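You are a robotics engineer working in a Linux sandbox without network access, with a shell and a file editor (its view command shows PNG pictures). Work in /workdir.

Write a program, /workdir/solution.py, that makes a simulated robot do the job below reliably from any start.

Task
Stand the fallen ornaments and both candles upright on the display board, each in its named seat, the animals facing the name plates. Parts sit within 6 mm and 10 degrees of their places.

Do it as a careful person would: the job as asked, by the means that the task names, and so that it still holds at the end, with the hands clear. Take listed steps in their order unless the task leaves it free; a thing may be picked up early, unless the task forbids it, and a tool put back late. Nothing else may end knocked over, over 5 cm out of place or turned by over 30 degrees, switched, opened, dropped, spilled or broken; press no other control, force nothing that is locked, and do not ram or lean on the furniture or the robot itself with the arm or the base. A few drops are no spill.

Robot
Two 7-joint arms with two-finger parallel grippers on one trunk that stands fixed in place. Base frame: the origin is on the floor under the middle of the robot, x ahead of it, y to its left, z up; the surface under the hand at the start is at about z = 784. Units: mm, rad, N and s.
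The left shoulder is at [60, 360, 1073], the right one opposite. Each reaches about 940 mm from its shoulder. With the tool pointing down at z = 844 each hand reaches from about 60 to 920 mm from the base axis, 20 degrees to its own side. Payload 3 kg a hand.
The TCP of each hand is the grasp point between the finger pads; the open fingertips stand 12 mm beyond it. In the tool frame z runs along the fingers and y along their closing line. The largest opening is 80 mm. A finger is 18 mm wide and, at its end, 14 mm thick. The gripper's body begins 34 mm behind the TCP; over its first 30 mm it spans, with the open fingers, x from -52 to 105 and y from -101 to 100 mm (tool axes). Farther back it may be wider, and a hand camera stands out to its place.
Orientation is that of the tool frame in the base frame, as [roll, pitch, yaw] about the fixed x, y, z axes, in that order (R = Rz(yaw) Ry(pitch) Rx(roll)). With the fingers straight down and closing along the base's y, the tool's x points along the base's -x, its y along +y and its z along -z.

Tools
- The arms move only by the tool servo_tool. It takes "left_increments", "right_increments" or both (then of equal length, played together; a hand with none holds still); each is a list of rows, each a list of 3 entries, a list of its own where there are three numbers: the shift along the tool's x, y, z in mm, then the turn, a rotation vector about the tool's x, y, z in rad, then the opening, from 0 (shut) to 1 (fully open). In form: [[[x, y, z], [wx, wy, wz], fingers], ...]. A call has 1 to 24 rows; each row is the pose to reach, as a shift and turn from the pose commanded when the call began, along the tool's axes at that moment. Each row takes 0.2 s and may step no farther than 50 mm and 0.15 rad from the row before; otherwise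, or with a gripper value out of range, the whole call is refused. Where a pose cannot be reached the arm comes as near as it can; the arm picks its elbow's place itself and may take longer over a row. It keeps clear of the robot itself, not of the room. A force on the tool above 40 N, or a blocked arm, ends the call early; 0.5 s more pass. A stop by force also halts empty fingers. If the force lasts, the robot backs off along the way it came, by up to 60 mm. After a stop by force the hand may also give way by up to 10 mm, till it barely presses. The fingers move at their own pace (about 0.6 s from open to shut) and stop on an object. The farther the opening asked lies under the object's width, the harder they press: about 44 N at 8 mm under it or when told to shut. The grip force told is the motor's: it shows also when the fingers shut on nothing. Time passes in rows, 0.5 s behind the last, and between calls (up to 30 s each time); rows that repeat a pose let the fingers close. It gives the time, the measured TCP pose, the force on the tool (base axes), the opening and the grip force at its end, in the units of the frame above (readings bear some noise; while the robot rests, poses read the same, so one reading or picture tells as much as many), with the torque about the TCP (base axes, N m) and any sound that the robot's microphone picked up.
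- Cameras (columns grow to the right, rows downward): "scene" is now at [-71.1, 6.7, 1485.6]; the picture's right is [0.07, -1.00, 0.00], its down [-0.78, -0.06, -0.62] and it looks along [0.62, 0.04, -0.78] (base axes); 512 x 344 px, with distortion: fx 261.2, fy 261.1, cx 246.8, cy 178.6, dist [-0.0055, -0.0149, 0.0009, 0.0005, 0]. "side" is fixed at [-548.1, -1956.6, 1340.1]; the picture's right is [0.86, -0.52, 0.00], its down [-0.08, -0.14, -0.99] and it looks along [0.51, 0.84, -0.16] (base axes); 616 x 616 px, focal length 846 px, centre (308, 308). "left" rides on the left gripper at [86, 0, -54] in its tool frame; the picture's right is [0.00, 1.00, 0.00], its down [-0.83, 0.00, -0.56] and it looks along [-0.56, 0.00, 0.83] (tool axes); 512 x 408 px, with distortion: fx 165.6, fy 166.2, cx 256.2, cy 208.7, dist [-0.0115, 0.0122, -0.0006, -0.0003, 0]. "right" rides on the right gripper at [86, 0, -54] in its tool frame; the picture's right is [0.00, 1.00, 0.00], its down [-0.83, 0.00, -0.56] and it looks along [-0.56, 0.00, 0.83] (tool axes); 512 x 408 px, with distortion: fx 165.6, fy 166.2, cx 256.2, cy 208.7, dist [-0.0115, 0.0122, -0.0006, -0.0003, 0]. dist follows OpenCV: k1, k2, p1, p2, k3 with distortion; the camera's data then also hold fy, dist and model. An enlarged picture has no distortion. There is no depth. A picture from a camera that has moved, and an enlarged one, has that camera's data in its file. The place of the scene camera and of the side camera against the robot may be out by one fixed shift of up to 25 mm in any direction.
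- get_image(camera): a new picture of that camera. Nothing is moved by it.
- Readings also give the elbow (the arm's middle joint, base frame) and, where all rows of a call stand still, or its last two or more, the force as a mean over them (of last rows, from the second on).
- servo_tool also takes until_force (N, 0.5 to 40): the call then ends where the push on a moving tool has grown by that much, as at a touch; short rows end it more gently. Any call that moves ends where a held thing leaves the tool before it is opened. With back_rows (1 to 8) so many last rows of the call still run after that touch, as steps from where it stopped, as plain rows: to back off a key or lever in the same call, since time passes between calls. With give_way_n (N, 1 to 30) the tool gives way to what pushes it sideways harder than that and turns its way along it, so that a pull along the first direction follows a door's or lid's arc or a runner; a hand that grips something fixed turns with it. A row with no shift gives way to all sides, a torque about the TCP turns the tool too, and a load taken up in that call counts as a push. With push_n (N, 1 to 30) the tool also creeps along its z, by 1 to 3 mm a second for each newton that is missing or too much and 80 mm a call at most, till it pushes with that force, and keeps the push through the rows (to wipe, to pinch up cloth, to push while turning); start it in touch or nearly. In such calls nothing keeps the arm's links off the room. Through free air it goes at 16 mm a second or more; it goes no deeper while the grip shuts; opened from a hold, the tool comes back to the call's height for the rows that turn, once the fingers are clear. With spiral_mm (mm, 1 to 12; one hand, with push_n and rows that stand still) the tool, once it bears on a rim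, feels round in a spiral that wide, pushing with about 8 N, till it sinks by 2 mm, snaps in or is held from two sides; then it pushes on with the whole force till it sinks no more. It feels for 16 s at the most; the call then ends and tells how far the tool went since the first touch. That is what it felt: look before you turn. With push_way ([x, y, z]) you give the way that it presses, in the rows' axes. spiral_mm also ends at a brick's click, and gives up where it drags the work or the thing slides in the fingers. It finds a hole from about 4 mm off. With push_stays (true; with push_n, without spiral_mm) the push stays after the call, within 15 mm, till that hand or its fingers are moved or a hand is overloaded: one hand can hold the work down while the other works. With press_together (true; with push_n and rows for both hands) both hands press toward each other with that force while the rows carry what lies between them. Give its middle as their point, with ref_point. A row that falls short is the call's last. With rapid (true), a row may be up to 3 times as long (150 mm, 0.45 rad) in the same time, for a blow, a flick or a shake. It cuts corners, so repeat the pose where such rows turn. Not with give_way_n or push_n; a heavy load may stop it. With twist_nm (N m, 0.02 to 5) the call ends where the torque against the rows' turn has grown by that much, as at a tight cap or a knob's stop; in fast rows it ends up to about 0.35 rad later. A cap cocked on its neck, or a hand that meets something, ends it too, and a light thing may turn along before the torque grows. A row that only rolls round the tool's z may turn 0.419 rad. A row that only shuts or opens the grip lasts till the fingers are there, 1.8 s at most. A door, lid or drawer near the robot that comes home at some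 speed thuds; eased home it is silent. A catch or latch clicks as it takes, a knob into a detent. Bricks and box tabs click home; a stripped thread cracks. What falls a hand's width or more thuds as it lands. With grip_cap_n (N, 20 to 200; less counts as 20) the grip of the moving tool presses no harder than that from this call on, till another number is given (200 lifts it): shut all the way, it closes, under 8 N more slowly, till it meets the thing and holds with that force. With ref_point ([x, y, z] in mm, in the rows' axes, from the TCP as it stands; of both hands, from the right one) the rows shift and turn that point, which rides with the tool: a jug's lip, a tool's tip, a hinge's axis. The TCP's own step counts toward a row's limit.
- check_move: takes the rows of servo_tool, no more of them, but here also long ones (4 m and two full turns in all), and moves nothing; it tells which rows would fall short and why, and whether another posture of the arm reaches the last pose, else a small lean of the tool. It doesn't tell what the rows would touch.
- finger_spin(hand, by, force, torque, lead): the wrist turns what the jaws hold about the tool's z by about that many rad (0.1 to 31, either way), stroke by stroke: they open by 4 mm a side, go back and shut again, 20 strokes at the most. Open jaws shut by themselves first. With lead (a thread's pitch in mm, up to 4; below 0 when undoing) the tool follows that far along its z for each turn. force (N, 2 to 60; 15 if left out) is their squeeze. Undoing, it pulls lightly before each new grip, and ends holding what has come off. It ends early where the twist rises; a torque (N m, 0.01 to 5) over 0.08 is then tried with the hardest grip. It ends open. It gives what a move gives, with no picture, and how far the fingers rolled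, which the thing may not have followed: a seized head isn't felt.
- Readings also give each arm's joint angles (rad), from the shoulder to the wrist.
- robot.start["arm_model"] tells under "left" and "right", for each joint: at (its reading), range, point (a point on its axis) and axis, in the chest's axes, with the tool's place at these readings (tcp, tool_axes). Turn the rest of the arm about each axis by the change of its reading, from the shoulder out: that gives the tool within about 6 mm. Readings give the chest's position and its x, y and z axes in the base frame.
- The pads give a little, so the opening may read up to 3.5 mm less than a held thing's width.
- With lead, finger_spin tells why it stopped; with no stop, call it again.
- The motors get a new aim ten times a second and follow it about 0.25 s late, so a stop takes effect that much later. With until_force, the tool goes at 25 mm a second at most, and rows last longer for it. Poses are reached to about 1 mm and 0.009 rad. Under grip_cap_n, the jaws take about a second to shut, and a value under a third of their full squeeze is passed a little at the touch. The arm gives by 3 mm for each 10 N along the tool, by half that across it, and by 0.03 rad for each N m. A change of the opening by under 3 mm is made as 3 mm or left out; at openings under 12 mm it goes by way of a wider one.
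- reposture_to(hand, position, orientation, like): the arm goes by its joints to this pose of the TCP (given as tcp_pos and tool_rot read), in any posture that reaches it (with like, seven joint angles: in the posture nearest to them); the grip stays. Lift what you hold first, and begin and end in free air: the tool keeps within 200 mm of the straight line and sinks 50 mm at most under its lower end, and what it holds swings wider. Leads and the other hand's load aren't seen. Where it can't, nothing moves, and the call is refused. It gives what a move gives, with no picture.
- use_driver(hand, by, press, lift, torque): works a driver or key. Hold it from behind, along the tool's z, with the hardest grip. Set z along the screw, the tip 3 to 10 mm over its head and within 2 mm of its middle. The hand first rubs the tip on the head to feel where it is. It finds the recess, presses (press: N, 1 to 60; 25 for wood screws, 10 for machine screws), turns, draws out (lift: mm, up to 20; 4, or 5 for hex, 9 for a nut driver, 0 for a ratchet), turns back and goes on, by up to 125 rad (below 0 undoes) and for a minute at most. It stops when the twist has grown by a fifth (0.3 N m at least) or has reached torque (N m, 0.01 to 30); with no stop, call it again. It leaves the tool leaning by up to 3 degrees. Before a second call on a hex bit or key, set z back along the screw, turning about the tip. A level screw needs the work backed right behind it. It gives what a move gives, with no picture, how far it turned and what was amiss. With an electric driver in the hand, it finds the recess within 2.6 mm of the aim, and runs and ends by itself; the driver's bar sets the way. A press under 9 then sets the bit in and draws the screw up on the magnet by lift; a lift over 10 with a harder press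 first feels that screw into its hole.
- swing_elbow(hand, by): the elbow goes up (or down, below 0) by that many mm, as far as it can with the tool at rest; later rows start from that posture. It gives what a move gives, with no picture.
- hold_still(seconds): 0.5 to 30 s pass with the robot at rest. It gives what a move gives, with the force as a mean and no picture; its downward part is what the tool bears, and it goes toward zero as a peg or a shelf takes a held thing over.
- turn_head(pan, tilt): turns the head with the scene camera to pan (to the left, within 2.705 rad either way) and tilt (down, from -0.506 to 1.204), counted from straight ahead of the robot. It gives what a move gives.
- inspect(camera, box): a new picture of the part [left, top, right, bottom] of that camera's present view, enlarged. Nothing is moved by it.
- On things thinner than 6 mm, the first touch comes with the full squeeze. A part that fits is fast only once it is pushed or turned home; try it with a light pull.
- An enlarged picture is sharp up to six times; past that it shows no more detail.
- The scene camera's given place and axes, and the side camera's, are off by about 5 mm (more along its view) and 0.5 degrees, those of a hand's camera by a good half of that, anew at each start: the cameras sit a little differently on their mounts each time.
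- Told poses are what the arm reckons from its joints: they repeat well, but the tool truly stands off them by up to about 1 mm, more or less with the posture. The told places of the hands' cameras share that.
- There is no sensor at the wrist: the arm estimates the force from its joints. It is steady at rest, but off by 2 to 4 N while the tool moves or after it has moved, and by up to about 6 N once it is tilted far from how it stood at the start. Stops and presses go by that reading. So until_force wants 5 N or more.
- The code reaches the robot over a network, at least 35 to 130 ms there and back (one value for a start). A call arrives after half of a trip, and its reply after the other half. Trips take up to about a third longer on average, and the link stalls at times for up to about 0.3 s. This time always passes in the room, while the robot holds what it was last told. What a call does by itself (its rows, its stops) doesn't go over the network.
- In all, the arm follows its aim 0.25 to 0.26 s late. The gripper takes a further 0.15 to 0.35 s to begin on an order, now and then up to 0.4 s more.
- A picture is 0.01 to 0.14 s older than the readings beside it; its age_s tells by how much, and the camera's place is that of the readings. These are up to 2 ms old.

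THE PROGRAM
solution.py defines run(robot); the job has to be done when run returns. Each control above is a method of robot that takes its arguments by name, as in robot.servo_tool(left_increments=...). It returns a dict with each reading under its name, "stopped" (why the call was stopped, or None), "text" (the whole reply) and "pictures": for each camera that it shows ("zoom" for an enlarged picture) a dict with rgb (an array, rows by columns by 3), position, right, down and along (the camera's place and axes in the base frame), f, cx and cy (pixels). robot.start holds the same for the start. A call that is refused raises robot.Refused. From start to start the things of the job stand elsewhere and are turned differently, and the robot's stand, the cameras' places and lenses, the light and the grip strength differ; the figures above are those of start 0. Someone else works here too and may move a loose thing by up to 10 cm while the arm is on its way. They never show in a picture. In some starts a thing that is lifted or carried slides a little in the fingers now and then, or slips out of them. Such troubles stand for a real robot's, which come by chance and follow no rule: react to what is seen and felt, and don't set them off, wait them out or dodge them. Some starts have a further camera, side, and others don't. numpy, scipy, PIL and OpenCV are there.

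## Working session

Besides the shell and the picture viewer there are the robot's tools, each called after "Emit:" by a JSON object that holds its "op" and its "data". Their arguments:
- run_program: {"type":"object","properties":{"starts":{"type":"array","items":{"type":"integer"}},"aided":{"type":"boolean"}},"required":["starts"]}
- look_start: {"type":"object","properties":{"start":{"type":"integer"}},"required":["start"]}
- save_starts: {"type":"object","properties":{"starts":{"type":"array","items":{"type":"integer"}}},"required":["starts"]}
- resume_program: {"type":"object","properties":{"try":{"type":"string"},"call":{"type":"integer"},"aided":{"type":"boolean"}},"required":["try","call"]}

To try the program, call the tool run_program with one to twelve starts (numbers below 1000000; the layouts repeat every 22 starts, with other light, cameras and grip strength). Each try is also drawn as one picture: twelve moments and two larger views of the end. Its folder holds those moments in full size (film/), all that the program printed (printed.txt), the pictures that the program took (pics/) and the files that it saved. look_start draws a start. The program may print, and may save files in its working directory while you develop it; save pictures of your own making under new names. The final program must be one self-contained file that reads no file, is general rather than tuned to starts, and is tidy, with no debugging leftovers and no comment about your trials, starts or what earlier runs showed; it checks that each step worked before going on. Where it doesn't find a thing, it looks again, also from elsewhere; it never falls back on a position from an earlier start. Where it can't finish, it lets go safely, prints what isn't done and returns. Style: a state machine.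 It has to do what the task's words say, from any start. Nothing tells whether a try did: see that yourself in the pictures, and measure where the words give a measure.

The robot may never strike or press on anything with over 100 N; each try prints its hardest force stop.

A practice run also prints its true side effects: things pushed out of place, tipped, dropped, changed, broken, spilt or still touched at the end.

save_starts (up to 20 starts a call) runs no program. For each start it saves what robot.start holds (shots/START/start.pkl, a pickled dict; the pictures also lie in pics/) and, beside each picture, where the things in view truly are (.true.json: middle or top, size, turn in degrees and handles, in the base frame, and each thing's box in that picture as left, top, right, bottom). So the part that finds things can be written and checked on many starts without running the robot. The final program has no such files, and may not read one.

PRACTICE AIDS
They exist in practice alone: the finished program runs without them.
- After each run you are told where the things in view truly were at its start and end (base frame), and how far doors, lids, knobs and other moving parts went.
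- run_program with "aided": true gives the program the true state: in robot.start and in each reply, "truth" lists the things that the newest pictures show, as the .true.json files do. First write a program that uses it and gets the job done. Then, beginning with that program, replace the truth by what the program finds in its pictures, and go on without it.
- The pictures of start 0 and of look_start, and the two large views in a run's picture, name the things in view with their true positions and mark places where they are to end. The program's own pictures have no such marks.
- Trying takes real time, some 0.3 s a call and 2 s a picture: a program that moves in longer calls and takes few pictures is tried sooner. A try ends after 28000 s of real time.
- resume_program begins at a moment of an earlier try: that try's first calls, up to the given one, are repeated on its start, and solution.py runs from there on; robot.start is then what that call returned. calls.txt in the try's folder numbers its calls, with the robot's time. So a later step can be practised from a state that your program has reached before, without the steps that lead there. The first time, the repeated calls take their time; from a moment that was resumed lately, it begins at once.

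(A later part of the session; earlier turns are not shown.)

```bash
cd /workdir; ls -R runs/004_start0 | head -50; head -c 2500 runs/004_start0/printed.txt; cat runs/004_start0/calls.txt
```

```text
runs/004_start0:
calls.txt
film
film.png
pics
printed.txt
solution.py

runs/004_start0/film:
00_0s.png
01_0s.png
02_0s.png
03_0s.png
04_0s.png
05_0s.png
06_1s.png
07_1s.png
08_1s.png
09_1s.png
10_1s.png
11_1s.png

runs/004_start0/pics:
000_left.json
000_left.png
000_right.json
000_right.png
000_scene.json
000_scene.png
000_side.json
000_side.png
001_zoom.json
001_zoom.png
002_zoom.json
002_zoom.png
003_zoom.json
003_zoom.png
004_zoom.json
004_zoom.png
005_zoom.json
005_zoom.png
['Refused', 'start']
dict_keys(['stopped', 'text', 'time_s', 'left_tcp_pos', 'left_tool_rot', 'left_contact_force', 'left_wrist_torque', 'left_width', 'left_gripper_force', 'left_joint angles', 'left_elbow', 'right_tcp_pos', 'right_tool_rot', 'right_contact_force', 'right_wrist_torque', 'right_width', 'right_gripper_force', 'right_joint angles', 'right_elbow', 'chest position', 'chest axes', 'head pan, tilt', 'truth', 'pictures', 'arm_model'])
{'name': 'room spray bottle', 'centre': [678.0, 117.0, 806.0], 'size': [36.0, 36.0, 108.0], 'yaw': -84.0, 'tilt': 90, 'foot_top_z': [788.0, 824.0]}
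{'name': 'toy panda', 'centre': [678.0, 1.0, 807.0], 'size': [89.0, 36.0, 57.0], 'yaw': -1.0, 'tilt': 103, 'foot_top_z': [780.0, 833.0]}
{'name': 'toy rhino', 'centre': [680.0, -116.0, 809.0], 'size': [103.0, 40.0, 55.0], 'yaw': -170.0, 'tilt': 119, 'foot_top_z': [772.0, 845.0]}
{'name': 'gold candle', 'centre': [834.0, 128.0, 809.0], 'size': [51.0, 51.0, 62.0], 'yaw': -79.0, 'tilt': 89, 'foot_top_z': [780.0, 837.0]}
{'name': 'gold candle', 'centre': [795.0, -38.0, 815.0], 'size': [51.0, 51.0, 62.0], 'yaw': -87.0, 'tilt': 0, 'foot_top_z': [784.0, 846.0]}
{'name': 'toy lion', 'centre': [674.0, 228.0, 803.0], 'size': [102.0, 34.0, 62.0], 'yaw': 7.0, 'tilt': 85, 'foot_top_z': [783.0, 824.0]}
{'name': 'toy tiger', 'centre': [858.0, -136.0, 801.0], 'size': [140.0, 35.0, 60.0], 'yaw': 158.0, 'tilt': 87, 'foot_top_z': [782.0, 820.0]}
{'name': 'artificial flower pot', 'centre': [763.0, -325.0, 877.0], 'size': [278.0, 215.0, 326.0], 'yaw': -104.0, 'tilt': 84, 'foot_top_z': [752.0, 1001.0]}
{'name': 'lighter trigger', 'centre': [472.0, 793.0, 794.0], 'handles': [[472.0, 789.0, 794.0]], 'moves': 'slides', 'axis': [0.0, 1.0, 0.0], 'now': -0.0, 'shut_open': [0.0, 7.0]}
{'name': 'gas lighter', 'centre': [475.0, 762.0, 794.0], 'size': [235.0, 43.0, 20.0], 'yaw': -90.0, 'tilt': 0, 'foot_top_z': [784.0, 804.0]}
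{'name': 'candle snuffer', 'centre': [537.0, 608.0, 802.0], 'size': [204.0, 27.0, 36.0], 'yaw': -88.0, 'tilt': 0, 'foot_top_z': [784.0, 820.0]}
{'name': 'display board', 'centre': [518.0, -35.0, 792.0], 'size': [680.0, 130.0, 17.0], 'yaw': -90.0, 'tilt': 0, 'foot_top_z': [784.0, 801.0]}
{'name': 'sponge', 'centre': [615.0, 760.0, 800.0], 'corners': [[651.0, 720.0, 787.0], [639.0, 808.0, 787.0], [579.0, 800.0, 801.0], [592.0, 711.0, 813.0]], 'top_z': 816.0}
1.95 times; it has an f, cx and cy of its own
{'position': array([ -71.1,    6.7, 1485.6]), 'right': array([ 0.0721, -0.9974,  1 0.1 s inspect
2 0.1 s inspect
3 0.2 s inspect
4 0.3 s inspect
5 0.3 s inspect
6 1.1 s servo_tool
7 1.2 s check_move
```

View /workdir/runs/004_start0/film.png

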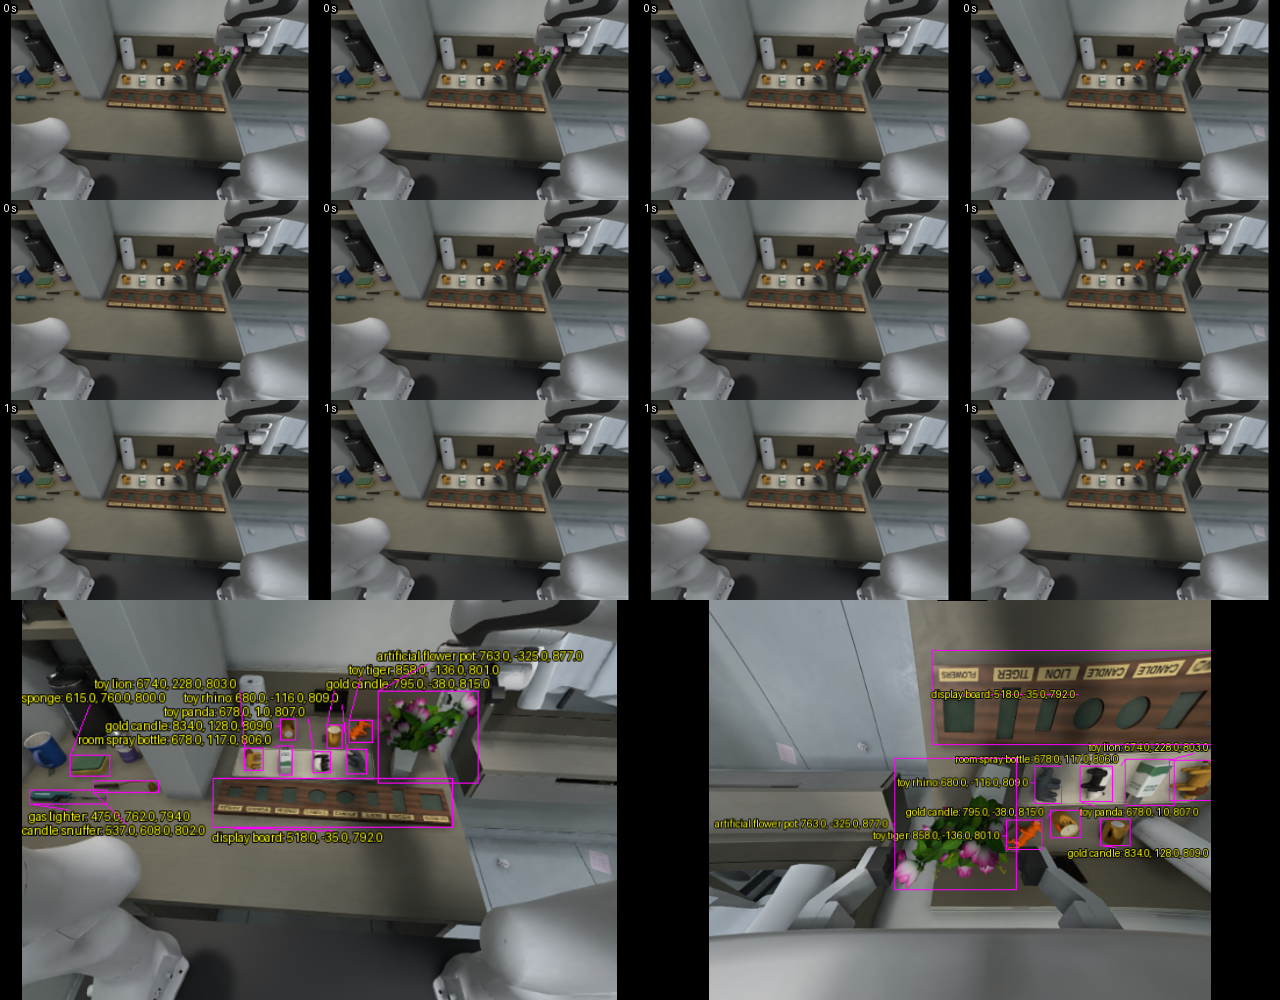

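```bash
cd /workdir; python3 -c "
import cv2,numpy as np
ims=[cv2.imread(f'runs/004_start0/pics/00{i}_zoom.png') for i in range(1,6)]
W=np.zeros((346*2+410,512+616+512-512,3),np.uint8)
W[:346,:512]=ims[0];W[346:692,:512]=ims[1];W[692:692+346,:512]=ims[2];W[:616,512:]=ims[4];W[616:616+410,512:1024]=ims[3]
cv2.imwrite('viz/m.png',cv2.resize(W,None,fx=1.4,fy=1.4,interpolation=cv2.INTER_CUBIC))
"
```

```text
(no output)
```

View /workdir/viz/m.png

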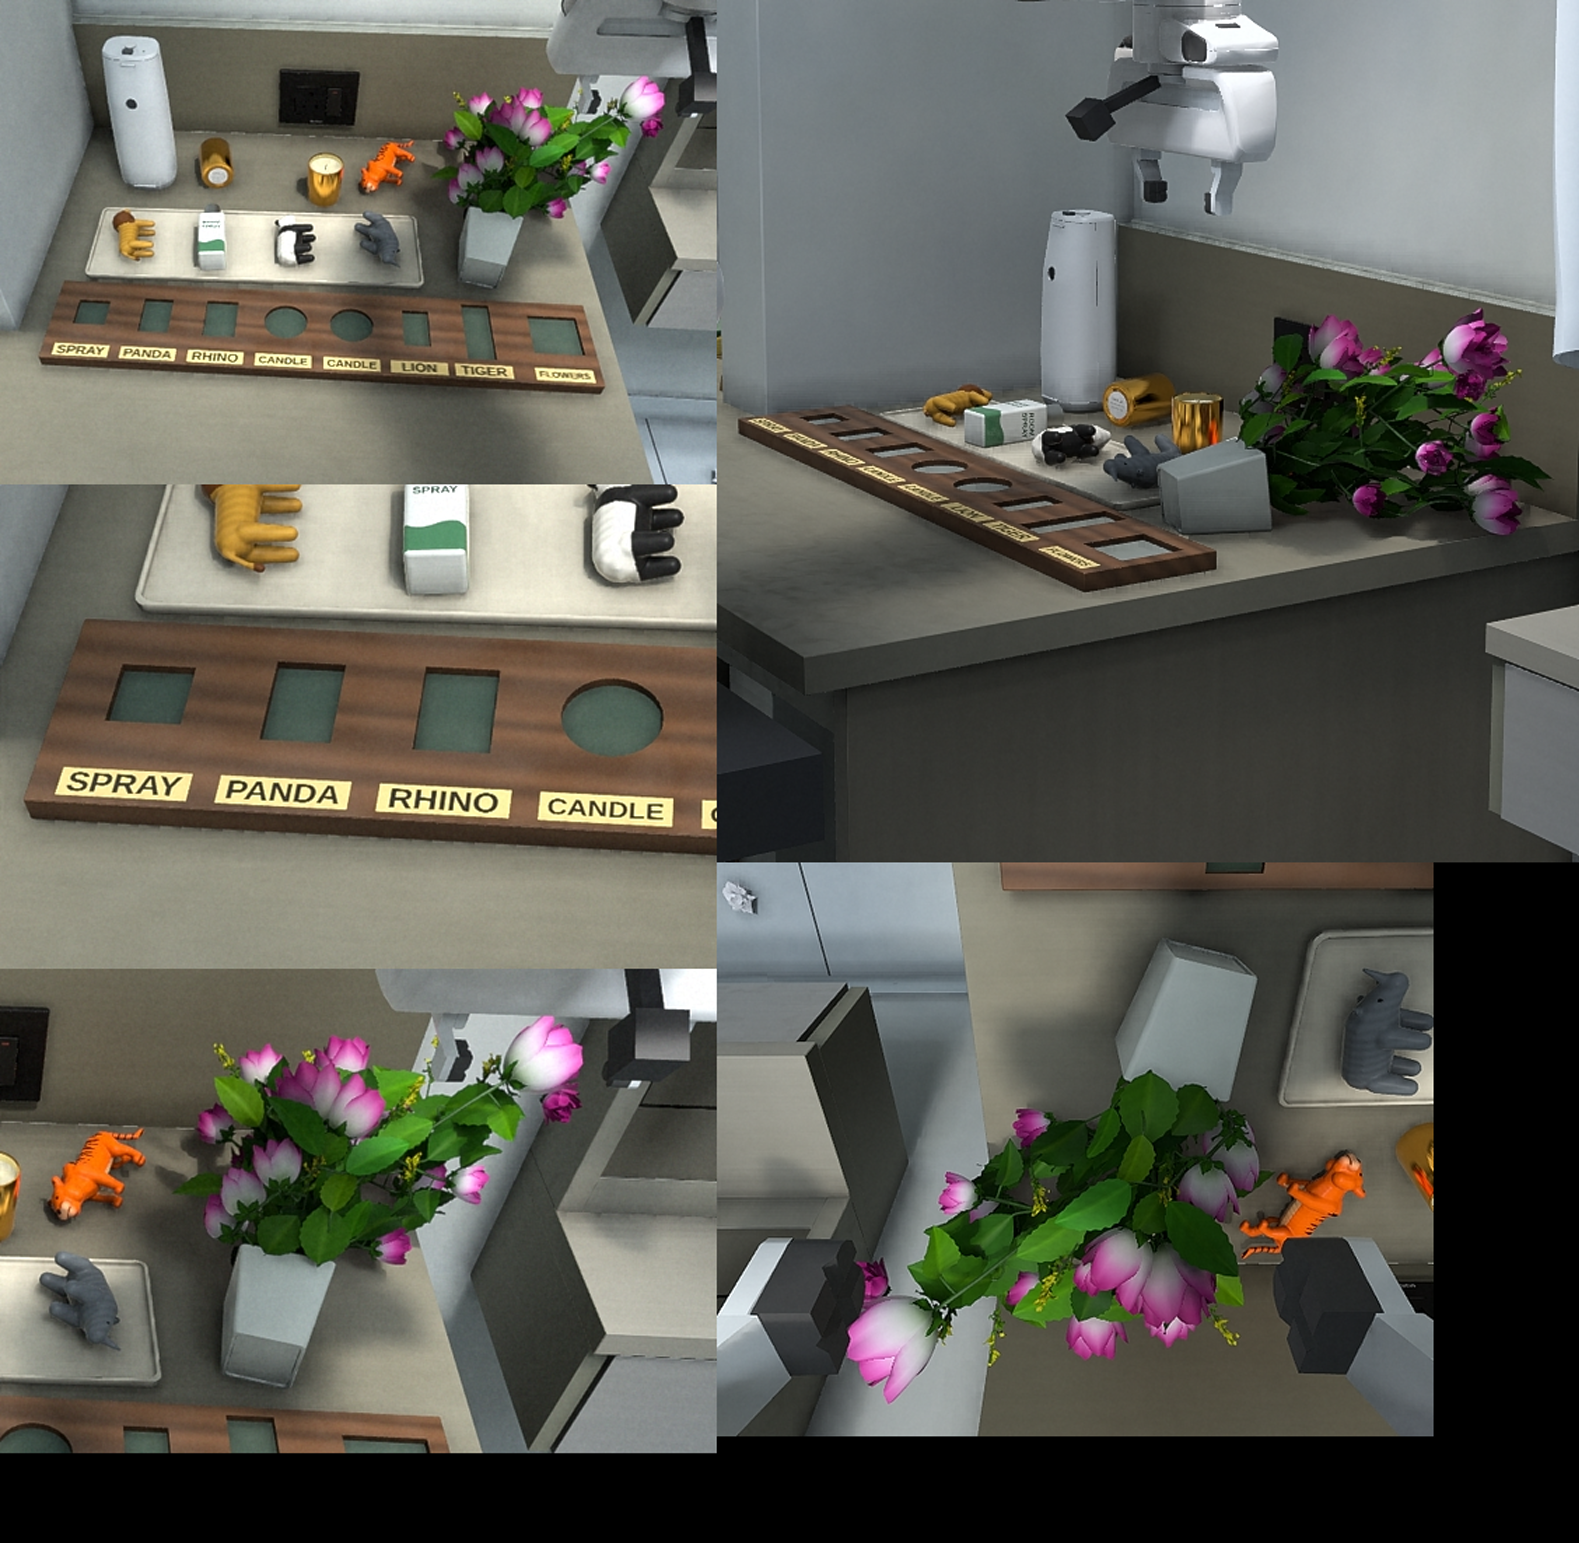

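```bash
cd /workdir; mkdir -p dev; cat > dev/base.py <<'E'
import math, pickle, time, os
import numpy as np, cv2
from scipy.spatial.transform import Rotation as Rot
def rot(v): return Rot.from_rotvec(np.asarray(v,float)).as_matrix()
def rotvec(R): return Rot.from_matrix(R).as_rotvec()
def pose(R=None,p=None):
    T=np.eye(4)
    if R is not None: T[:3,:3]=R
    if p is not None: T[:3,3]=p
    return T
def inv(T): return pose(T[:3,:3].T,-T[:3,:3].T@T[:3,3])
def apply(T,P): return np.asarray(P,float)@T[:3,:3].T+T[:3,3]
def unit(v): v=np.asarray(v,float); return v/np.linalg.norm(v)
D=math.pi/180
DOWN=np.diag([-1.,1,-1])
def tool(p,yaw=0,lean=0,roll=0):
    """lean>0: hand tilts toward the camera side"""
    return pose(rot([0,0,yaw*D])@DOWN@rot([0,-lean*D,0])@rot([roll*D,0,0]),p)
class Bot:
    def __init__(s,robot):
        s.r=robot; s.last=robot.start; s.grip={h:min(1,robot.start[h+'_width']/80) for h in('left','right')}; s.shots=[]
    def upd(s,r):
        if 'left_tcp_pos' in r: s.last=r
        return r
    def T(s,h): return pose(Rot.from_euler('xyz',s.last[h+'_tool_rot']).as_matrix(),s.last[h+'_tcp_pos'])
    def q(s,h): return np.array(s.last[h+'_joint angles'])
    def move(s,h,T,grip=None,step=40,turn=0.13,**kw):
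        if grip is not None: s.grip[h]=grip
        for _ in range(6):
            Dl=inv(s.T(h))@T; v=rotvec(Dl[:3,:3]); p=Dl[:3,3]
            n=max(1,int(math.ceil(max(np.linalg.norm(p)/step,np.linalg.norm(v)/turn))))
            rows=[[(p*k/n).tolist(),(v*k/n).tolist(),s.grip[h]] for k in range(1,min(n,24)+1)]
            r=s.upd(s.r.servo_tool(**{h+'_increments':rows},**kw))
            if r['stopped']: print('STOP',h,r['stopped'],r[h+'_tcp_pos']); return r
            if n<=24: break
        e=inv(s.T(h))@T
        if np.linalg.norm(e[:3,3])>3 or np.linalg.norm(rotvec(e[:3,:3]))>0.03: print('OFF',h,e[:3,3].round(1),rotvec(e[:3,:3]).round(3),r['text'].split('head pan')[1][16:300])
        return r
    def fingers(s,h,g,**kw):
        s.grip[h]=g
        return s.upd(s.r.servo_tool(**{h+'_increments':[[[0,0,0],[0,0,0],g]]},**kw))
    def campose(s,h):
        Tc=pose(np.array([[0,1,0],[-.827,0,-.562],[-.562,0,.827]]).T,[86,0,-54]); return s.T(h)@Tc
    def shot(s,cam,at=None,half=80,tag=''):
        if at is None:
            r=s.r.get_image(camera=cam); p=r['pictures'][cam]
        else:
            p0=s.r.start['pictures'][cam]
            C=s.campose(cam) if cam in('left','right') else pose(np.array([p0['right'],p0['down'],p0['along']]).T,p0['position'])
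            c=apply(inv(C),at); u=p0['cx']+p0['f']*c[0]/c[2]; v=p0['cy']+p0['f']*c[1]/c[2]; w=max(p0['f']*half/c[2],34)
            H,W=p0['rgb'].shape[:2]
            box=[max(0,u-w),max(0,v-w),min(W,u+w),min(H,v+w)]
            r=s.r.inspect(camera=cam,box=[int(round(b)) for b in box]); p=r['pictures']['zoom']
        p=dict(p,cam=cam,tag=tag,TL=s.T('left'),TR=s.T('right'),wl=s.last['left_width'],wr=s.last['right_width'],truth=r.get('truth'))
        s.shots.append(p); return p
    def save(s): pickle.dump(s.shots,open('shots.pkl','wb'))
E
cat > dev/e1.py <<'E'
def run(robot):
    print(os.getcwd(), os.path.exists('/workdir/dev/base.py'))
    b=Bot(robot); t=time.time()
    b.move('left',tool([380,500,1100]));print(b.q('left'))
    b.move('left',tool([400,200,1100]));print(b.q('left'))
    b.shot('left')
    b.shot('scene')
    b.move('left',tool([400,200,1100],yaw=90));print(b.q('left'))
    b.shot('left')
    b.move('left',tool([400,100,1000],yaw=0));print(b.q('left'))
    b.move('right',tool([400,-250,1000],yaw=90,lean=0));print(b.q('right'))
    b.move('right',tool([400,-200,1000],yaw=90,lean=45));print(b.q('right'))
    b.shot('right')
    b.shot('right',[380,100,1060],170)
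    b.move('left',tool([400,100,1000],yaw=-90));print(b.q('left'))
    b.shot('right',[400,100,1060],170)
    b.shot('side',[400,100,1060],170)
    b.shot('side')
    print(time.time()-t)
    b.save()
E
cat dev/base.py dev/e1.py > solution.py; pip list 2>/dev/null
```

```text
(no output)
```

Emit:
{"op": "run_program", "data": {"starts": [0]}}

```text
start 0: the program ran to its end; ended at 19 s after 15 calls; force stops 0; side effects: none; picture: runs/005_start0/film.png
truly, at the start (base frame, mm): room spray bottle middle [678.0, 117.0, 806.0], turned -84.0 degrees; toy panda middle [678.0, 1.0, 807.0], turned -1.0 degrees; toy rhino middle [680.0, -116.0, 809.0], turned -170.0 degrees; gold candle middle [834.0, 128.0, 809.0], turned -79.0 degrees; gold candle middle [795.0, -38.0, 815.0], turned -87.0 degrees; toy lion middle [674.0, 228.0, 803.0], turned 7.0 degrees; toy tiger middle [858.0, -136.0, 801.0], turned 158.0 degrees; artificial flower pot middle [763.0, -325.0, 877.0], turned -104.0 degrees; lighter trigger middle [472.0, 793.0, 794.0], slid to -0.0 (shut 0.0, open 7.0); gas lighter middle [475.0, 762.0, 794.0], turned -90.0 degrees; candle snuffer middle [537.0, 608.0, 802.0], turned -88.0 degrees; display board middle [518.0, -35.0, 792.0], turned -90.0 degrees; sponge middle [615.0, 760.0, 800.0]
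truly, at the end (base frame, mm): room spray bottle middle [678.0, 117.0, 806.0], turned -84.0 degrees; toy panda middle [678.0, 1.0, 807.0], turned -1.0 degrees; toy rhino middle [680.0, -116.0, 809.0], turned -170.0 degrees; gold candle middle [834.0, 128.0, 809.0], turned -79.0 degrees; gold candle middle [795.0, -38.0, 815.0], turned -87.0 degrees; toy lion middle [674.0, 228.0, 803.0], turned 7.0 degrees; toy tiger middle [858.0, -136.0, 801.0], turned 158.0 degrees; artificial flower pot middle [763.0, -325.0, 877.0], turned -104.0 degrees; display board middle [518.0, -35.0, 792.0], turned -90.0 degrees; flat tray middle [677.0, 56.0, 788.0], turned -89.0 degrees; air freshener lid middle [802.0, 232.0, 892.0], turned to -0.0 degrees (shut 0.0, open 92.0)
truly, parts that move: lighter trigger slides from 0 (shut) to 7 (open) mm: -0 at the start, -0 to -0 on the way, -0 at the end; small spray bottle trigger turns from 0 (shut) to 20 (open) degrees: -0 at the start, -0 to -0 on the way, -0 at the end; air freshener lid turns from 0 (shut) to 92 (open) degrees: -0 at the start, -0 to -0 on the way, -0 at the end
/workdir/runs/005_start0 True
[-0.717 -0.674  0.269  2.602  0.176  1.203 -0.571]
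[-0.443 -0.782  0.742  2.508  0.513  1.306 -0.014]
[-0.756 -1.04   0.918  2.475  0.764  1.496  1.333]
[-0.543 -0.651  1.157  2.515  0.696  1.044  0.119]
[ 0.323 -0.496 -0.009  2.765 -0.007  0.869 -1.248]
[ 0.717 -0.518 -0.543  2.831  0.794  0.749 -1.951]
[-0.281 -0.426  0.925  2.538  0.429  0.92  -1.251]
13.605518102645874
```

```bash
cd /workdir; cat > tools/grid.py <<'E'
import sys,cv2,numpy as np,pickle
def grid(ims,cols,out,cell=None,labels=None):
    H=max(i.shape[0] for i in ims);W=max(i.shape[1] for i in ims)
    if cell: 
        k=cell/W; ims=[cv2.resize(i,None,fx=k,fy=k,interpolation=cv2.INTER_AREA if k<1 else cv2.INTER_CUBIC) for i in ims];H=max(i.shape[0] for i in ims);W=max(i.shape[1] for i in ims)
    rows=-(-len(ims)//cols);G=np.zeros((rows*H,cols*W,3),np.uint8)
    for k,i in enumerate(ims):
        y,x=k//cols*H,k%cols*W;G[y:y+i.shape[0],x:x+i.shape[1]]=i
        cv2.putText(G,str(labels[k] if labels else k),(x+3,y+15),0,0.5,(0,255,255),1)
    cv2.imwrite(out,G)
if __name__=='__main__':
    sh=pickle.load(open(sys.argv[1]+'/shots.pkl','rb'))
    idx=eval(sys.argv[4]) if len(sys.argv)>4 else range(len(sh))
    grid([sh[i]['rgb'][:,:,::-1] for i in idx],int(sys.argv[2]),'viz/m.png',int(sys.argv[3]),[f"{i} {sh[i].get('tag','')}" for i in idx])
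E
python3 tools/grid.py runs/005_start0 3 560 "[0,1,2,4,5,6]"
```

```text
(no output)
```

View /workdir/viz/m.png

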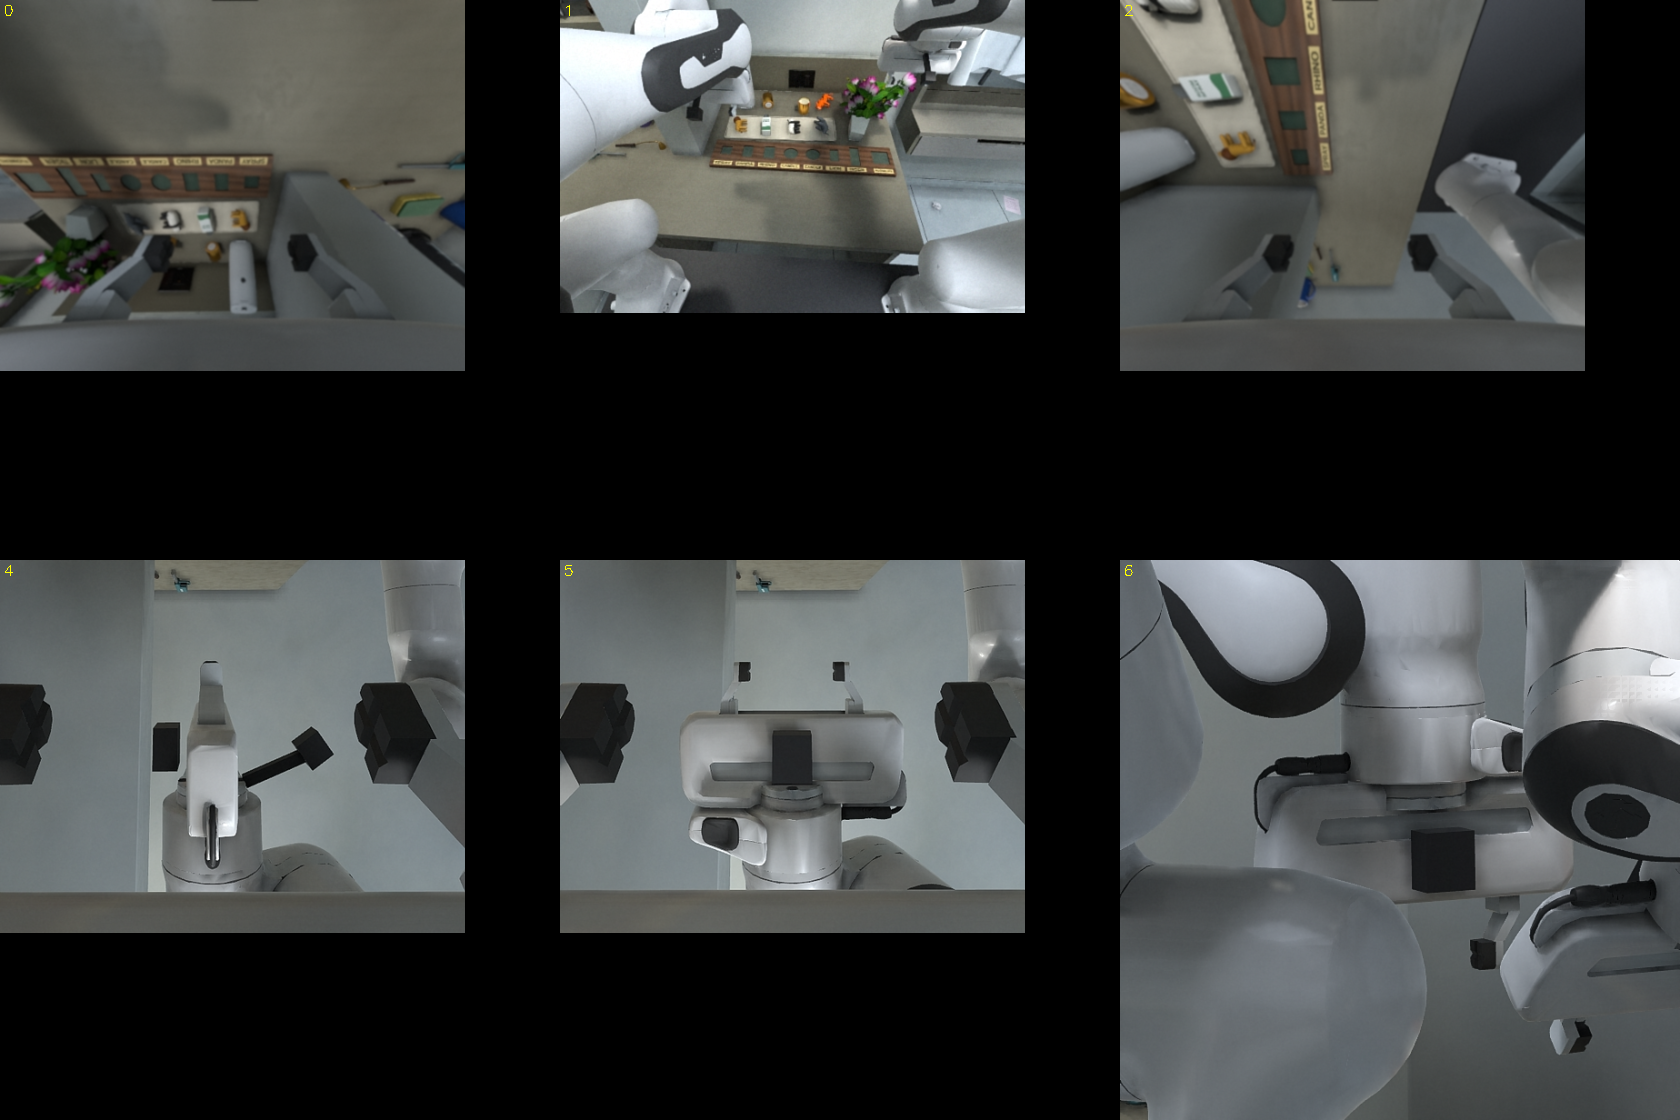

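```bash
cd /workdir; cat > tools/cam.py <<'E'
import sys; sys.path.insert(0,'/workdir/dev'); sys.path.insert(0,'/workdir/tools')
from base import *
from grid import grid
def camT(p): 
    R=np.array([p['right'],p['down'],p['along']]).T; u,_,vt=np.linalg.svd(R); return pose(u@vt,p['position'])
def proj(p,P):
    c=apply(inv(camT(p)),np.atleast_2d(P)); x=c[:,0]/c[:,2]; y=c[:,1]/c[:,2]
    if 'dist' in p:
        k1,k2,p1,p2,k3=p['dist']; r=x*x+y*y; s=1+k1*r+k2*r*r+k3*r**3
        x,y=x*s+2*p1*x*y+p2*(r+2*x*x),y*s+p1*(r+2*y*y)+2*p2*x*y
    return np.c_[p['cx']+p['f']*x,p['cy']+p.get('fy',p['f'])*y]
def rect(p,O,a,b,na,nb,res):
    g=np.asarray(O,float)+np.arange(na)[None,:,None]*res*np.asarray(a,float)+np.arange(nb)[:,None,None]*res*np.asarray(b,float)
    uv=proj(p,g.reshape(-1,3)).astype(np.float32).reshape(nb,na,2)-0.5
    return cv2.remap(p['rgb'][:,:,::-1].copy(),uv[...,0],uv[...,1],cv2.INTER_CUBIC)
def ruler(im,a0,b0,res,step,sa=1,sb=1,col=(0,255,255)):
    o=im.copy()
    for v in range(-2000,2000,step):
        x=int(round((v-a0)*sa/res)); y=int(round((v-b0)*sb/res))
        if 0<=x<im.shape[1]: cv2.line(o,(x,0),(x,im.shape[0]),col,1); cv2.putText(im,str(v),(x+1,10),0,0.33,col,1)
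        if 0<=y<im.shape[0]: cv2.line(o,(0,y),(im.shape[1],y),col,1); cv2.putText(im,str(v),(1,y-1),0,0.33,col,1)
    return cv2.addWeighted(im,0.75,o,0.25,0)
E
cat > /tmp/a.py <<'E'
import sys; sys.path.insert(0,'tools')
from cam import *
sh=pickle.load(open('runs/005_start0/shots.pkl','rb'))
p=sh[4];T=p['TL']
a=rect(p,apply(T,[-80,0,-170]),T[:3,0],T[:3,2],600,600,1/3); a=ruler(a,-80,-170,1/3,20)
p=sh[5];T=p['TL']
b=rect(p,apply(T,[0,-130,-170]),T[:3,1],T[:3,2],780,600,1/3); b=ruler(b,-130,-170,1/3,20)
p=sh[0]
c=rect(p,[1000,700,784],[0,-1,0],[-1,0,0],640,450,2); c=ruler(c,700,1000,2,100,-1,-1)
d=pickle.load(open('shots/0/start.pkl','rb'))
e=rect(d['pictures']['scene'],[1000,700,784],[0,-1,0],[-1,0,0],640,450,2); e=ruler(e,700,1000,2,100,-1,-1)
G=np.zeros((1050,1380,3),np.uint8);G[:600,:600]=a;G[:600,600:]=b;G[600:,:640]=c;G[600:,640:1280]=e
cv2.imwrite('viz/m.png',G)
E
python3 /tmp/a.py
```

```text
(no output)
```

View /workdir/viz/m.png

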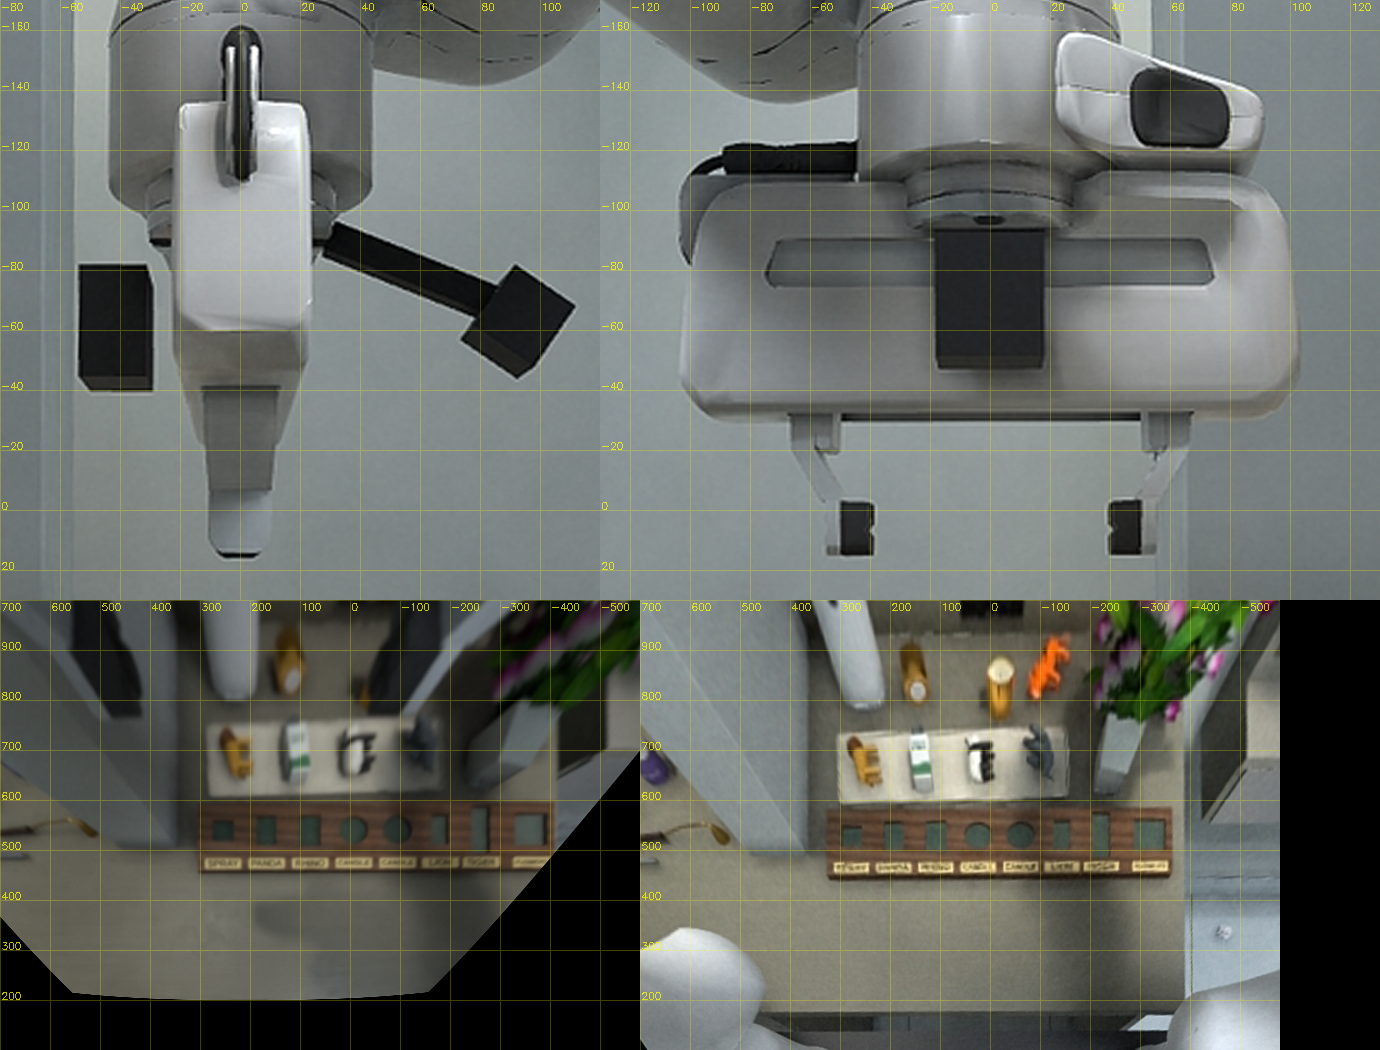

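```bash
cd /workdir; cat > dev/kin.py <<'E'
class Arm:
    def __init__(s,m,chest):
        s.at=np.array(m['at']); s.lo,s.hi=np.array(m['range']).T
        s.pt=np.array(m['point'])+chest; s.ax=np.array([unit(a) for a in m['axis']])
        u,_,vt=np.linalg.svd(np.array(m['tool_axes']).T); s.T0=pose(u@vt,np.array(m['tcp'])+chest)
        s.K=[np.array([[0,-a[2],a[1]],[a[2],0,-a[0]],[-a[1],a[0],0]]) for a in s.ax]
    def links(s,q):
        T=np.eye(4); out=[]
        for i in range(7):
            t=q[i]-s.at[i]; R=np.eye(3)+math.sin(t)*s.K[i]+(1-math.cos(t))*s.K[i]@s.K[i]
            T=T@pose(R,s.pt[i]-R@s.pt[i]); out.append(T)
        return np.array(out)
    def fk(s,q): return s.links(q)[6]@s.T0
    def ik(s,T,q0,pref=None,it=80,w=np.array([0,0,1.,0,0.1,0,0])):
        q=np.array(q0,float)
        for k in range(it):
            L=s.links(q); F=L[6]@s.T0
            e=np.r_[(T[:3,3]-F[:3,3])/300,rotvec(T[:3,:3]@F[:3,:3].T)]
            a=np.einsum('nij,nj->ni',L[:,:3,:3],s.ax); p=np.einsum('nij,nj->ni',L[:,:3,:3],s.pt)+L[:,:3,3]
            J=np.vstack([np.cross(a,F[:3,3]-p).T/300,a.T])
            Ji=J.T@np.linalg.inv(J@J.T+1e-4*np.eye(6)); d=Ji@e
            if pref is not None and k<it-10:
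                g=-w*(q-pref)+2*np.maximum(0,s.lo+0.3-q)-2*np.maximum(0,q-s.hi+0.3)
                d+=(np.eye(7)-Ji@J)@g*0.5
            d*=min(1,0.4/max(abs(d).max(),1e-9)); q=np.clip(q+d,s.lo+0.03,s.hi-0.03)
            if abs(d).max()<1e-4: break
        return q if np.linalg.norm(e)<3e-3 else None
HOME=np.array([0,-0.4,0,2.3,0,1.2,0])
def arms(start): return {h:Arm(start['arm_model'][h],np.array(start['chest position'])) for h in('left','right')}
def goto(b,h,T,q=None):
    if not hasattr(b,'arm'): b.arm=arms(b.r.start)
    if q is None:
        for q7 in (b.q(h)[6],0,-2.5,1.5):
            q0=HOME.copy(); q0[6]=q7
            q=b.arm[h].ik(T,q0,HOME)
            if q is not None: break
    if q is None: print('no ik',h,T[:3,3]); return None
    t0=b.last['time_s']
    try: r=b.upd(b.r.reposture_to(hand=h,position=T[:3,3].tolist(),orientation=Rot.from_matrix(T[:3,:3]).as_euler('xyz').tolist(),like=q.tolist()))
    except b.r.Refused as e: print('refused',h,T[:3,3],e); return None
    e=inv(b.T(h))@T
    print('goto',h,T[:3,3].round(),'dt %.1f'%(r['time_s']-t0),r['stopped'],'dq',abs(b.q(h)-q).max().round(3),'err',np.linalg.norm(e[:3,3]).round(1),np.linalg.norm(rotvec(e[:3,:3])).round(3),'fk',(b.arm[h].fk(b.q(h))[:3,3]-b.T(h)[:3,3]).round(1),b.q(h))
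    return r
def lookpose(at,dist,yaw,lean,off=20):
    """tool pose with target at dist from the camera, off degrees from the tool z toward the fingers"""
    T=tool([0,0,0],yaw,lean); v=np.array([86-dist*math.sin(off*D),0,-54+dist*math.cos(off*D)])
    T[:3,3]=np.asarray(at)-T[:3,:3]@v; return T
E
cat > dev/e2.py <<'E'
def run(robot):
    b=Bot(robot); t=time.time()
    goto(b,'left',tool([330,560,1100]))
    by=-35
    for h,y in (('right',by-100),('left',by+130)):
        if h=='left': goto(b,'right',tool([400,-450,1100])); goto(b,'left',tool([380,250,1100]))
        for yaw,lean,d in ((0,0,280),(90,0,260),(-90,0,260),(180,-10,260),(0,20,200),(180,-40,220)):
            if goto(b,h,lookpose([510,y,800],d,yaw,lean,15)): b.shot(h,[510,y,800],170,'board')
    for yy in(-250,-80,80,250): b.shot('scene',[518,by+yy,800],110,'board')
    th={t['name']:t['centre'] for t in robot.start['truth']}
    for h,n in (('left','toy lion'),('left','room spray bottle'),('right','toy panda'),('right','toy rhino')):
        if n=='toy panda': goto(b,'left',tool([380,250,1100])); goto(b,'left',tool([330,500,1100])); goto(b,'right',tool([500,-100,1100]))
        for yaw,lean,d in ((0,-10,200),(0,25,200),(60,20,200)):
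            if goto(b,h,lookpose(th[n],d,yaw,lean,10)): b.shot(h,th[n],65,n)
    print(time.time()-t)
    b.save()
E
cat dev/base.py dev/kin.py dev/e2.py > solution.py
```

```text
(no output)
```

Emit:
{"op": "run_program", "data": {"starts": [0], "aided": true}}

```text
start 0: the program ran to its end; ended at 80 s after 53 calls; force stops 1, the hardest at 40 N; side effects: none; picture: runs/006_start0/film.png
truly, at the start (base frame, mm): room spray bottle middle [678.0, 117.0, 806.0], turned -84.0 degrees; toy panda middle [678.0, 1.0, 807.0], turned -1.0 degrees; toy rhino middle [680.0, -116.0, 809.0], turned -170.0 degrees; gold candle middle [834.0, 128.0, 809.0], turned -79.0 degrees; gold candle middle [795.0, -38.0, 815.0], turned -87.0 degrees; toy lion middle [674.0, 228.0, 803.0], turned 7.0 degrees; toy tiger middle [858.0, -136.0, 801.0], turned 158.0 degrees; artificial flower pot middle [763.0, -325.0, 877.0], turned -104.0 degrees; lighter trigger middle [472.0, 793.0, 794.0], slid to -0.0 (shut 0.0, open 7.0); gas lighter middle [475.0, 762.0, 794.0], turned -90.0 degrees; candle snuffer middle [537.0, 608.0, 802.0], turned -88.0 degrees; display board middle [518.0, -35.0, 792.0], turned -90.0 degrees; sponge middle [615.0, 760.0, 800.0]
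truly, at the end (base frame, mm): room spray bottle middle [678.0, 117.0, 806.0], turned -84.0 degrees; toy panda middle [678.0, 1.0, 807.0], turned -1.0 degrees; toy rhino middle [680.0, -116.0, 809.0], turned -170.0 degrees; gold candle middle [834.0, 128.0, 809.0], turned -79.0 degrees; gold candle middle [795.0, -38.0, 815.0], turned -87.0 degrees; toy lion middle [674.0, 228.0, 803.0], turned 7.0 degrees; toy tiger middle [858.0, -136.0, 801.0], turned 158.0 degrees; artificial flower pot middle [763.0, -325.0, 877.0], turned -104.0 degrees; flat tray middle [677.0, 56.0, 788.0], turned -89.0 degrees; display board middle [518.0, -35.0, 792.0], turned -90.0 degrees; socket switch middle [941.0, -47.0, 854.0], turned to -6.0 degrees (shut -6.0, open 6.0); air freshener lid middle [809.0, 237.0, 892.0], turned to -0.0 degrees (shut 0.0, open 92.0); candle snuffer middle [537.0, 608.0, 802.0], turned -88.0 degrees; air freshener middle [829.0, 239.0, 890.0], turned -83.0 degrees; small spray bottle trigger middle [735.0, 576.0, 964.0], turned to -0.0 degrees (shut 0.0, open 20.0); lighter trigger middle [472.0, 793.0, 794.0], slid to -0.0 (shut 0.0, open 7.0)
truly, parts that move: lighter trigger slides from 0 (shut) to 7 (open) mm: -0 at the start, -0 to -0 on the way, -0 at the end; small spray bottle trigger turns from 0 (shut) to 20 (open) degrees: -0 at the start, -0 to -0 on the way, -0 at the end; air freshener lid turns from 0 (shut) to 92 (open) degrees: -0 at the start, -0 to -0 on the way, -0 at the end; socket switch turns from -6 (shut) to 6 (open) degrees: -6 at the start, -6 to -6 on the way, -6 at the end
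217 -0.007  0.885 -1.002]
goto left [457.  95. 991.] dt 2.7 None dq 0.082 err 0.2 0.004 fk [-0.1 -0.1 -0.1] [ 0.522 -0.157  0.086  2.519 -0.14   0.637 -2.428]
goto left [495.  95. 943.] dt 5.5 None dq 0.189 err 0.3 0.004 fk [-0.   0.1 -0.2] [ 0.349  0.007  0.188  2.524 -0.525  0.356  1.007]
goto left [386.  95. 903.] dt 3.9 None dq 0.12 err 0.4 0.006 fk [0.6 0.  0.4] [-0.719 -0.675  1.419  2.793 -1.161 -0.176 -1.101]
goto left [749. 228. 935.] dt 3.7 None dq 0.058 err 23.2 0.074 fk [1.  0.9 0.3] [0.188 0.675 0.005 1.356 0.009 1.211 0.178]
goto left [660. 228. 954.] dt 1.4 stopped (left hand): the force on the tool passed its limit at 40 N (the readings are from after the stop); the commanded pose is now the measured one dq 0.785 err 91.7 0.437 fk [-0.   0.6  1.6] [ 0.215  0.595 -0.028  1.525 -0.044  1.028  0.241]
goto left [674. 227. 955.] dt 2.8 None dq 0.014 err 0.8 0.005 fk [-0.1 -0.5  0.2] [ 0.309  0.337 -0.033  1.957 -0.456  0.812  1.637]
goto left [753. 117. 938.] dt 2.6 None dq 0.01 err 0.5 0.004 fk [-0.4 -0.5  0.3] [0.316 0.859 0.014 1.077 0.044 1.37  0.314]
goto left [664. 117. 957.] dt 2.5 None dq 0.029 err 0.8 0.003 fk [ 0.3  0.4 -0.1] [ 0.433  0.311 -0.058  2.1   -0.41   0.351  0.738]
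goto left [678. 116. 958.] dt 2.1 None dq 0.015 err 0.5 0.005 fk [ 0.1  0.8 -0.1] [ 0.483  0.461 -0.037  1.747 -0.414  0.953  1.747]
goto left [ 380.  250. 1100.] dt 2.8 None dq 0.014 err 0.6 0.001 fk [ 0.2 -0.1  0.1] [ 0.346 -0.691 -0.012  2.632 -0.009  1.201  0.339]
goto left [ 330.  500. 1100.] dt 2.1 None dq 0.002 err 0.7 0.001 fk [-0.1 -0.1 -0.3] [-0.48  -0.819  0.     2.709  0.     1.253 -0.48 ]
goto right [ 500. -100. 1100.] dt 2.0 None dq 0.034 err 0.5 0.005 fk [ 0.3 -1.1 -0.8] [ 0.499 -0.127  0.033  2.142  0.     1.131  0.532]
no ik right [753.31646517   1.         938.88663806]
goto right [664.   1. 958.] dt 1.7 None dq 0.013 err 0.9 0.003 fk [-0.2 -0.3 -0.2] [ 0.597  0.45  -0.047  1.861 -0.443  0.497  0.918]
goto right [678.   0. 959.] dt 3.1 None dq 0.026 err 0.6 0.007 fk [ 0.6 -0.8 -0.2] [ 0.464  0.496  0.049  1.765  0.272  0.599 -0.74 ]
goto right [ 755. -116.  941.] dt 2.3 None dq 0.004 err 0.5 0.004 fk [ 0.6 -0.5  0.7] [0.321 0.873 0.002 1.045 0.054 1.391 0.309]
goto right [ 666. -116.  960.] dt 2.5 None dq 0.021 err 0.4 0.004 fk [ 0.  -0.1 -0.3] [ 0.426  0.312 -0.049  2.091 -0.415  0.358  0.747]
goto right [ 680. -117.  961.] dt 3.2 None dq 0.033 err 0.2 0.006 fk [-0.2  0.5  0.5] [ 0.297  0.368  0.056  1.946  0.367  0.59  -0.986]
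65.2149829864502
```

```bash
cd /workdir; head -12 runs/006_start0/printed.txt | cut -c1-170; python3 tools/grid.py runs/006_start0 4 400 "[0,1,5,8,16,17,18,19,20,21,22,23,24,25,26,13]"
```

```text
goto left [ 330.  560. 1100.] dt 1.3 None dq 0.007 err 0.3 0.004 fk [-0.2 -0.  -0.2] [-0.63  -0.7   -0.005  2.639 -0.007  1.203 -0.632]
goto right [ 524. -135. 1016.] dt 1.4 None dq 0.248 err 0.8 0.003 fk [-0.5 -0.1 -1. ] [ 0.204 -0.033  0.248  2.257  0.009  0.922  0.449]
goto right [ 510. -116.  997.] dt 2.9 None dq 0.251 err 0.3 0.007 fk [ 0.1  0.1 -0.2] [ 2.460e-01 -1.200e-02  2.510e-01  2.286e+00  2.000e-03  8.730e-01
 -1.080e+00]
goto right [ 510. -154.  997.] dt 5.0 None dq 0.047 err 0.2 0.003 fk [ 0.  -0.2  0.3] [ 0.356 -0.063  0.073  2.349  0.007  0.853  1.995]
goto right [ 457. -135.  991.] dt 6.9 None dq 0.041 err 0.4 0.002 fk [ 0.3 -0.4  0.1] [ 0.565 -0.22  -0.035  2.587 -0.166  0.628 -2.482]
goto right [ 495. -135.  943.] dt 5.4 None dq 0.095 err 0.5 0.004 fk [ 0.1  0.3 -0.3] [ 0.358 -0.045  0.101  2.597 -0.503  0.312  0.915]
refused right [ 385.85469123 -135.          902.74157879] it found no way there; nothing moved
goto right [ 400. -450. 1100.] dt 2.6 None dq 0.011 err 0.5 0.003 fk [ 0.4  0.2 -0. ] [-0.248 -0.642 -0.01   2.599 -0.005  1.183 -0.255]
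goto left [ 380.  250. 1100.] dt 2.3 None dq 0.013 err 0.2 0.002 fk [-0.   0.2 -0.4] [ 0.318 -0.689  0.012  2.632  0.007  1.201  0.325]
goto left [ 524.   95. 1016.] dt 2.1 None dq 0.035 err 0.7 0.001 fk [-0.2 -0.3 -0.2] [ 4.870e-01  2.100e-02  3.500e-02  2.192e+00 -2.000e-03  9.300e-01
  5.200e-01]Traceback (most recent call last):
  File "/workdir/tools/grid.py", line 14, in <module>
    grid([sh[i]['rgb'][:,:,::-1] for i in idx],int(sys.argv[2]),'viz/m.png',int(sys.argv[3]),[f"{i} {sh[i].get('tag','')}" for i in idx])
          ~~^^^
IndexError: list index out of range
```

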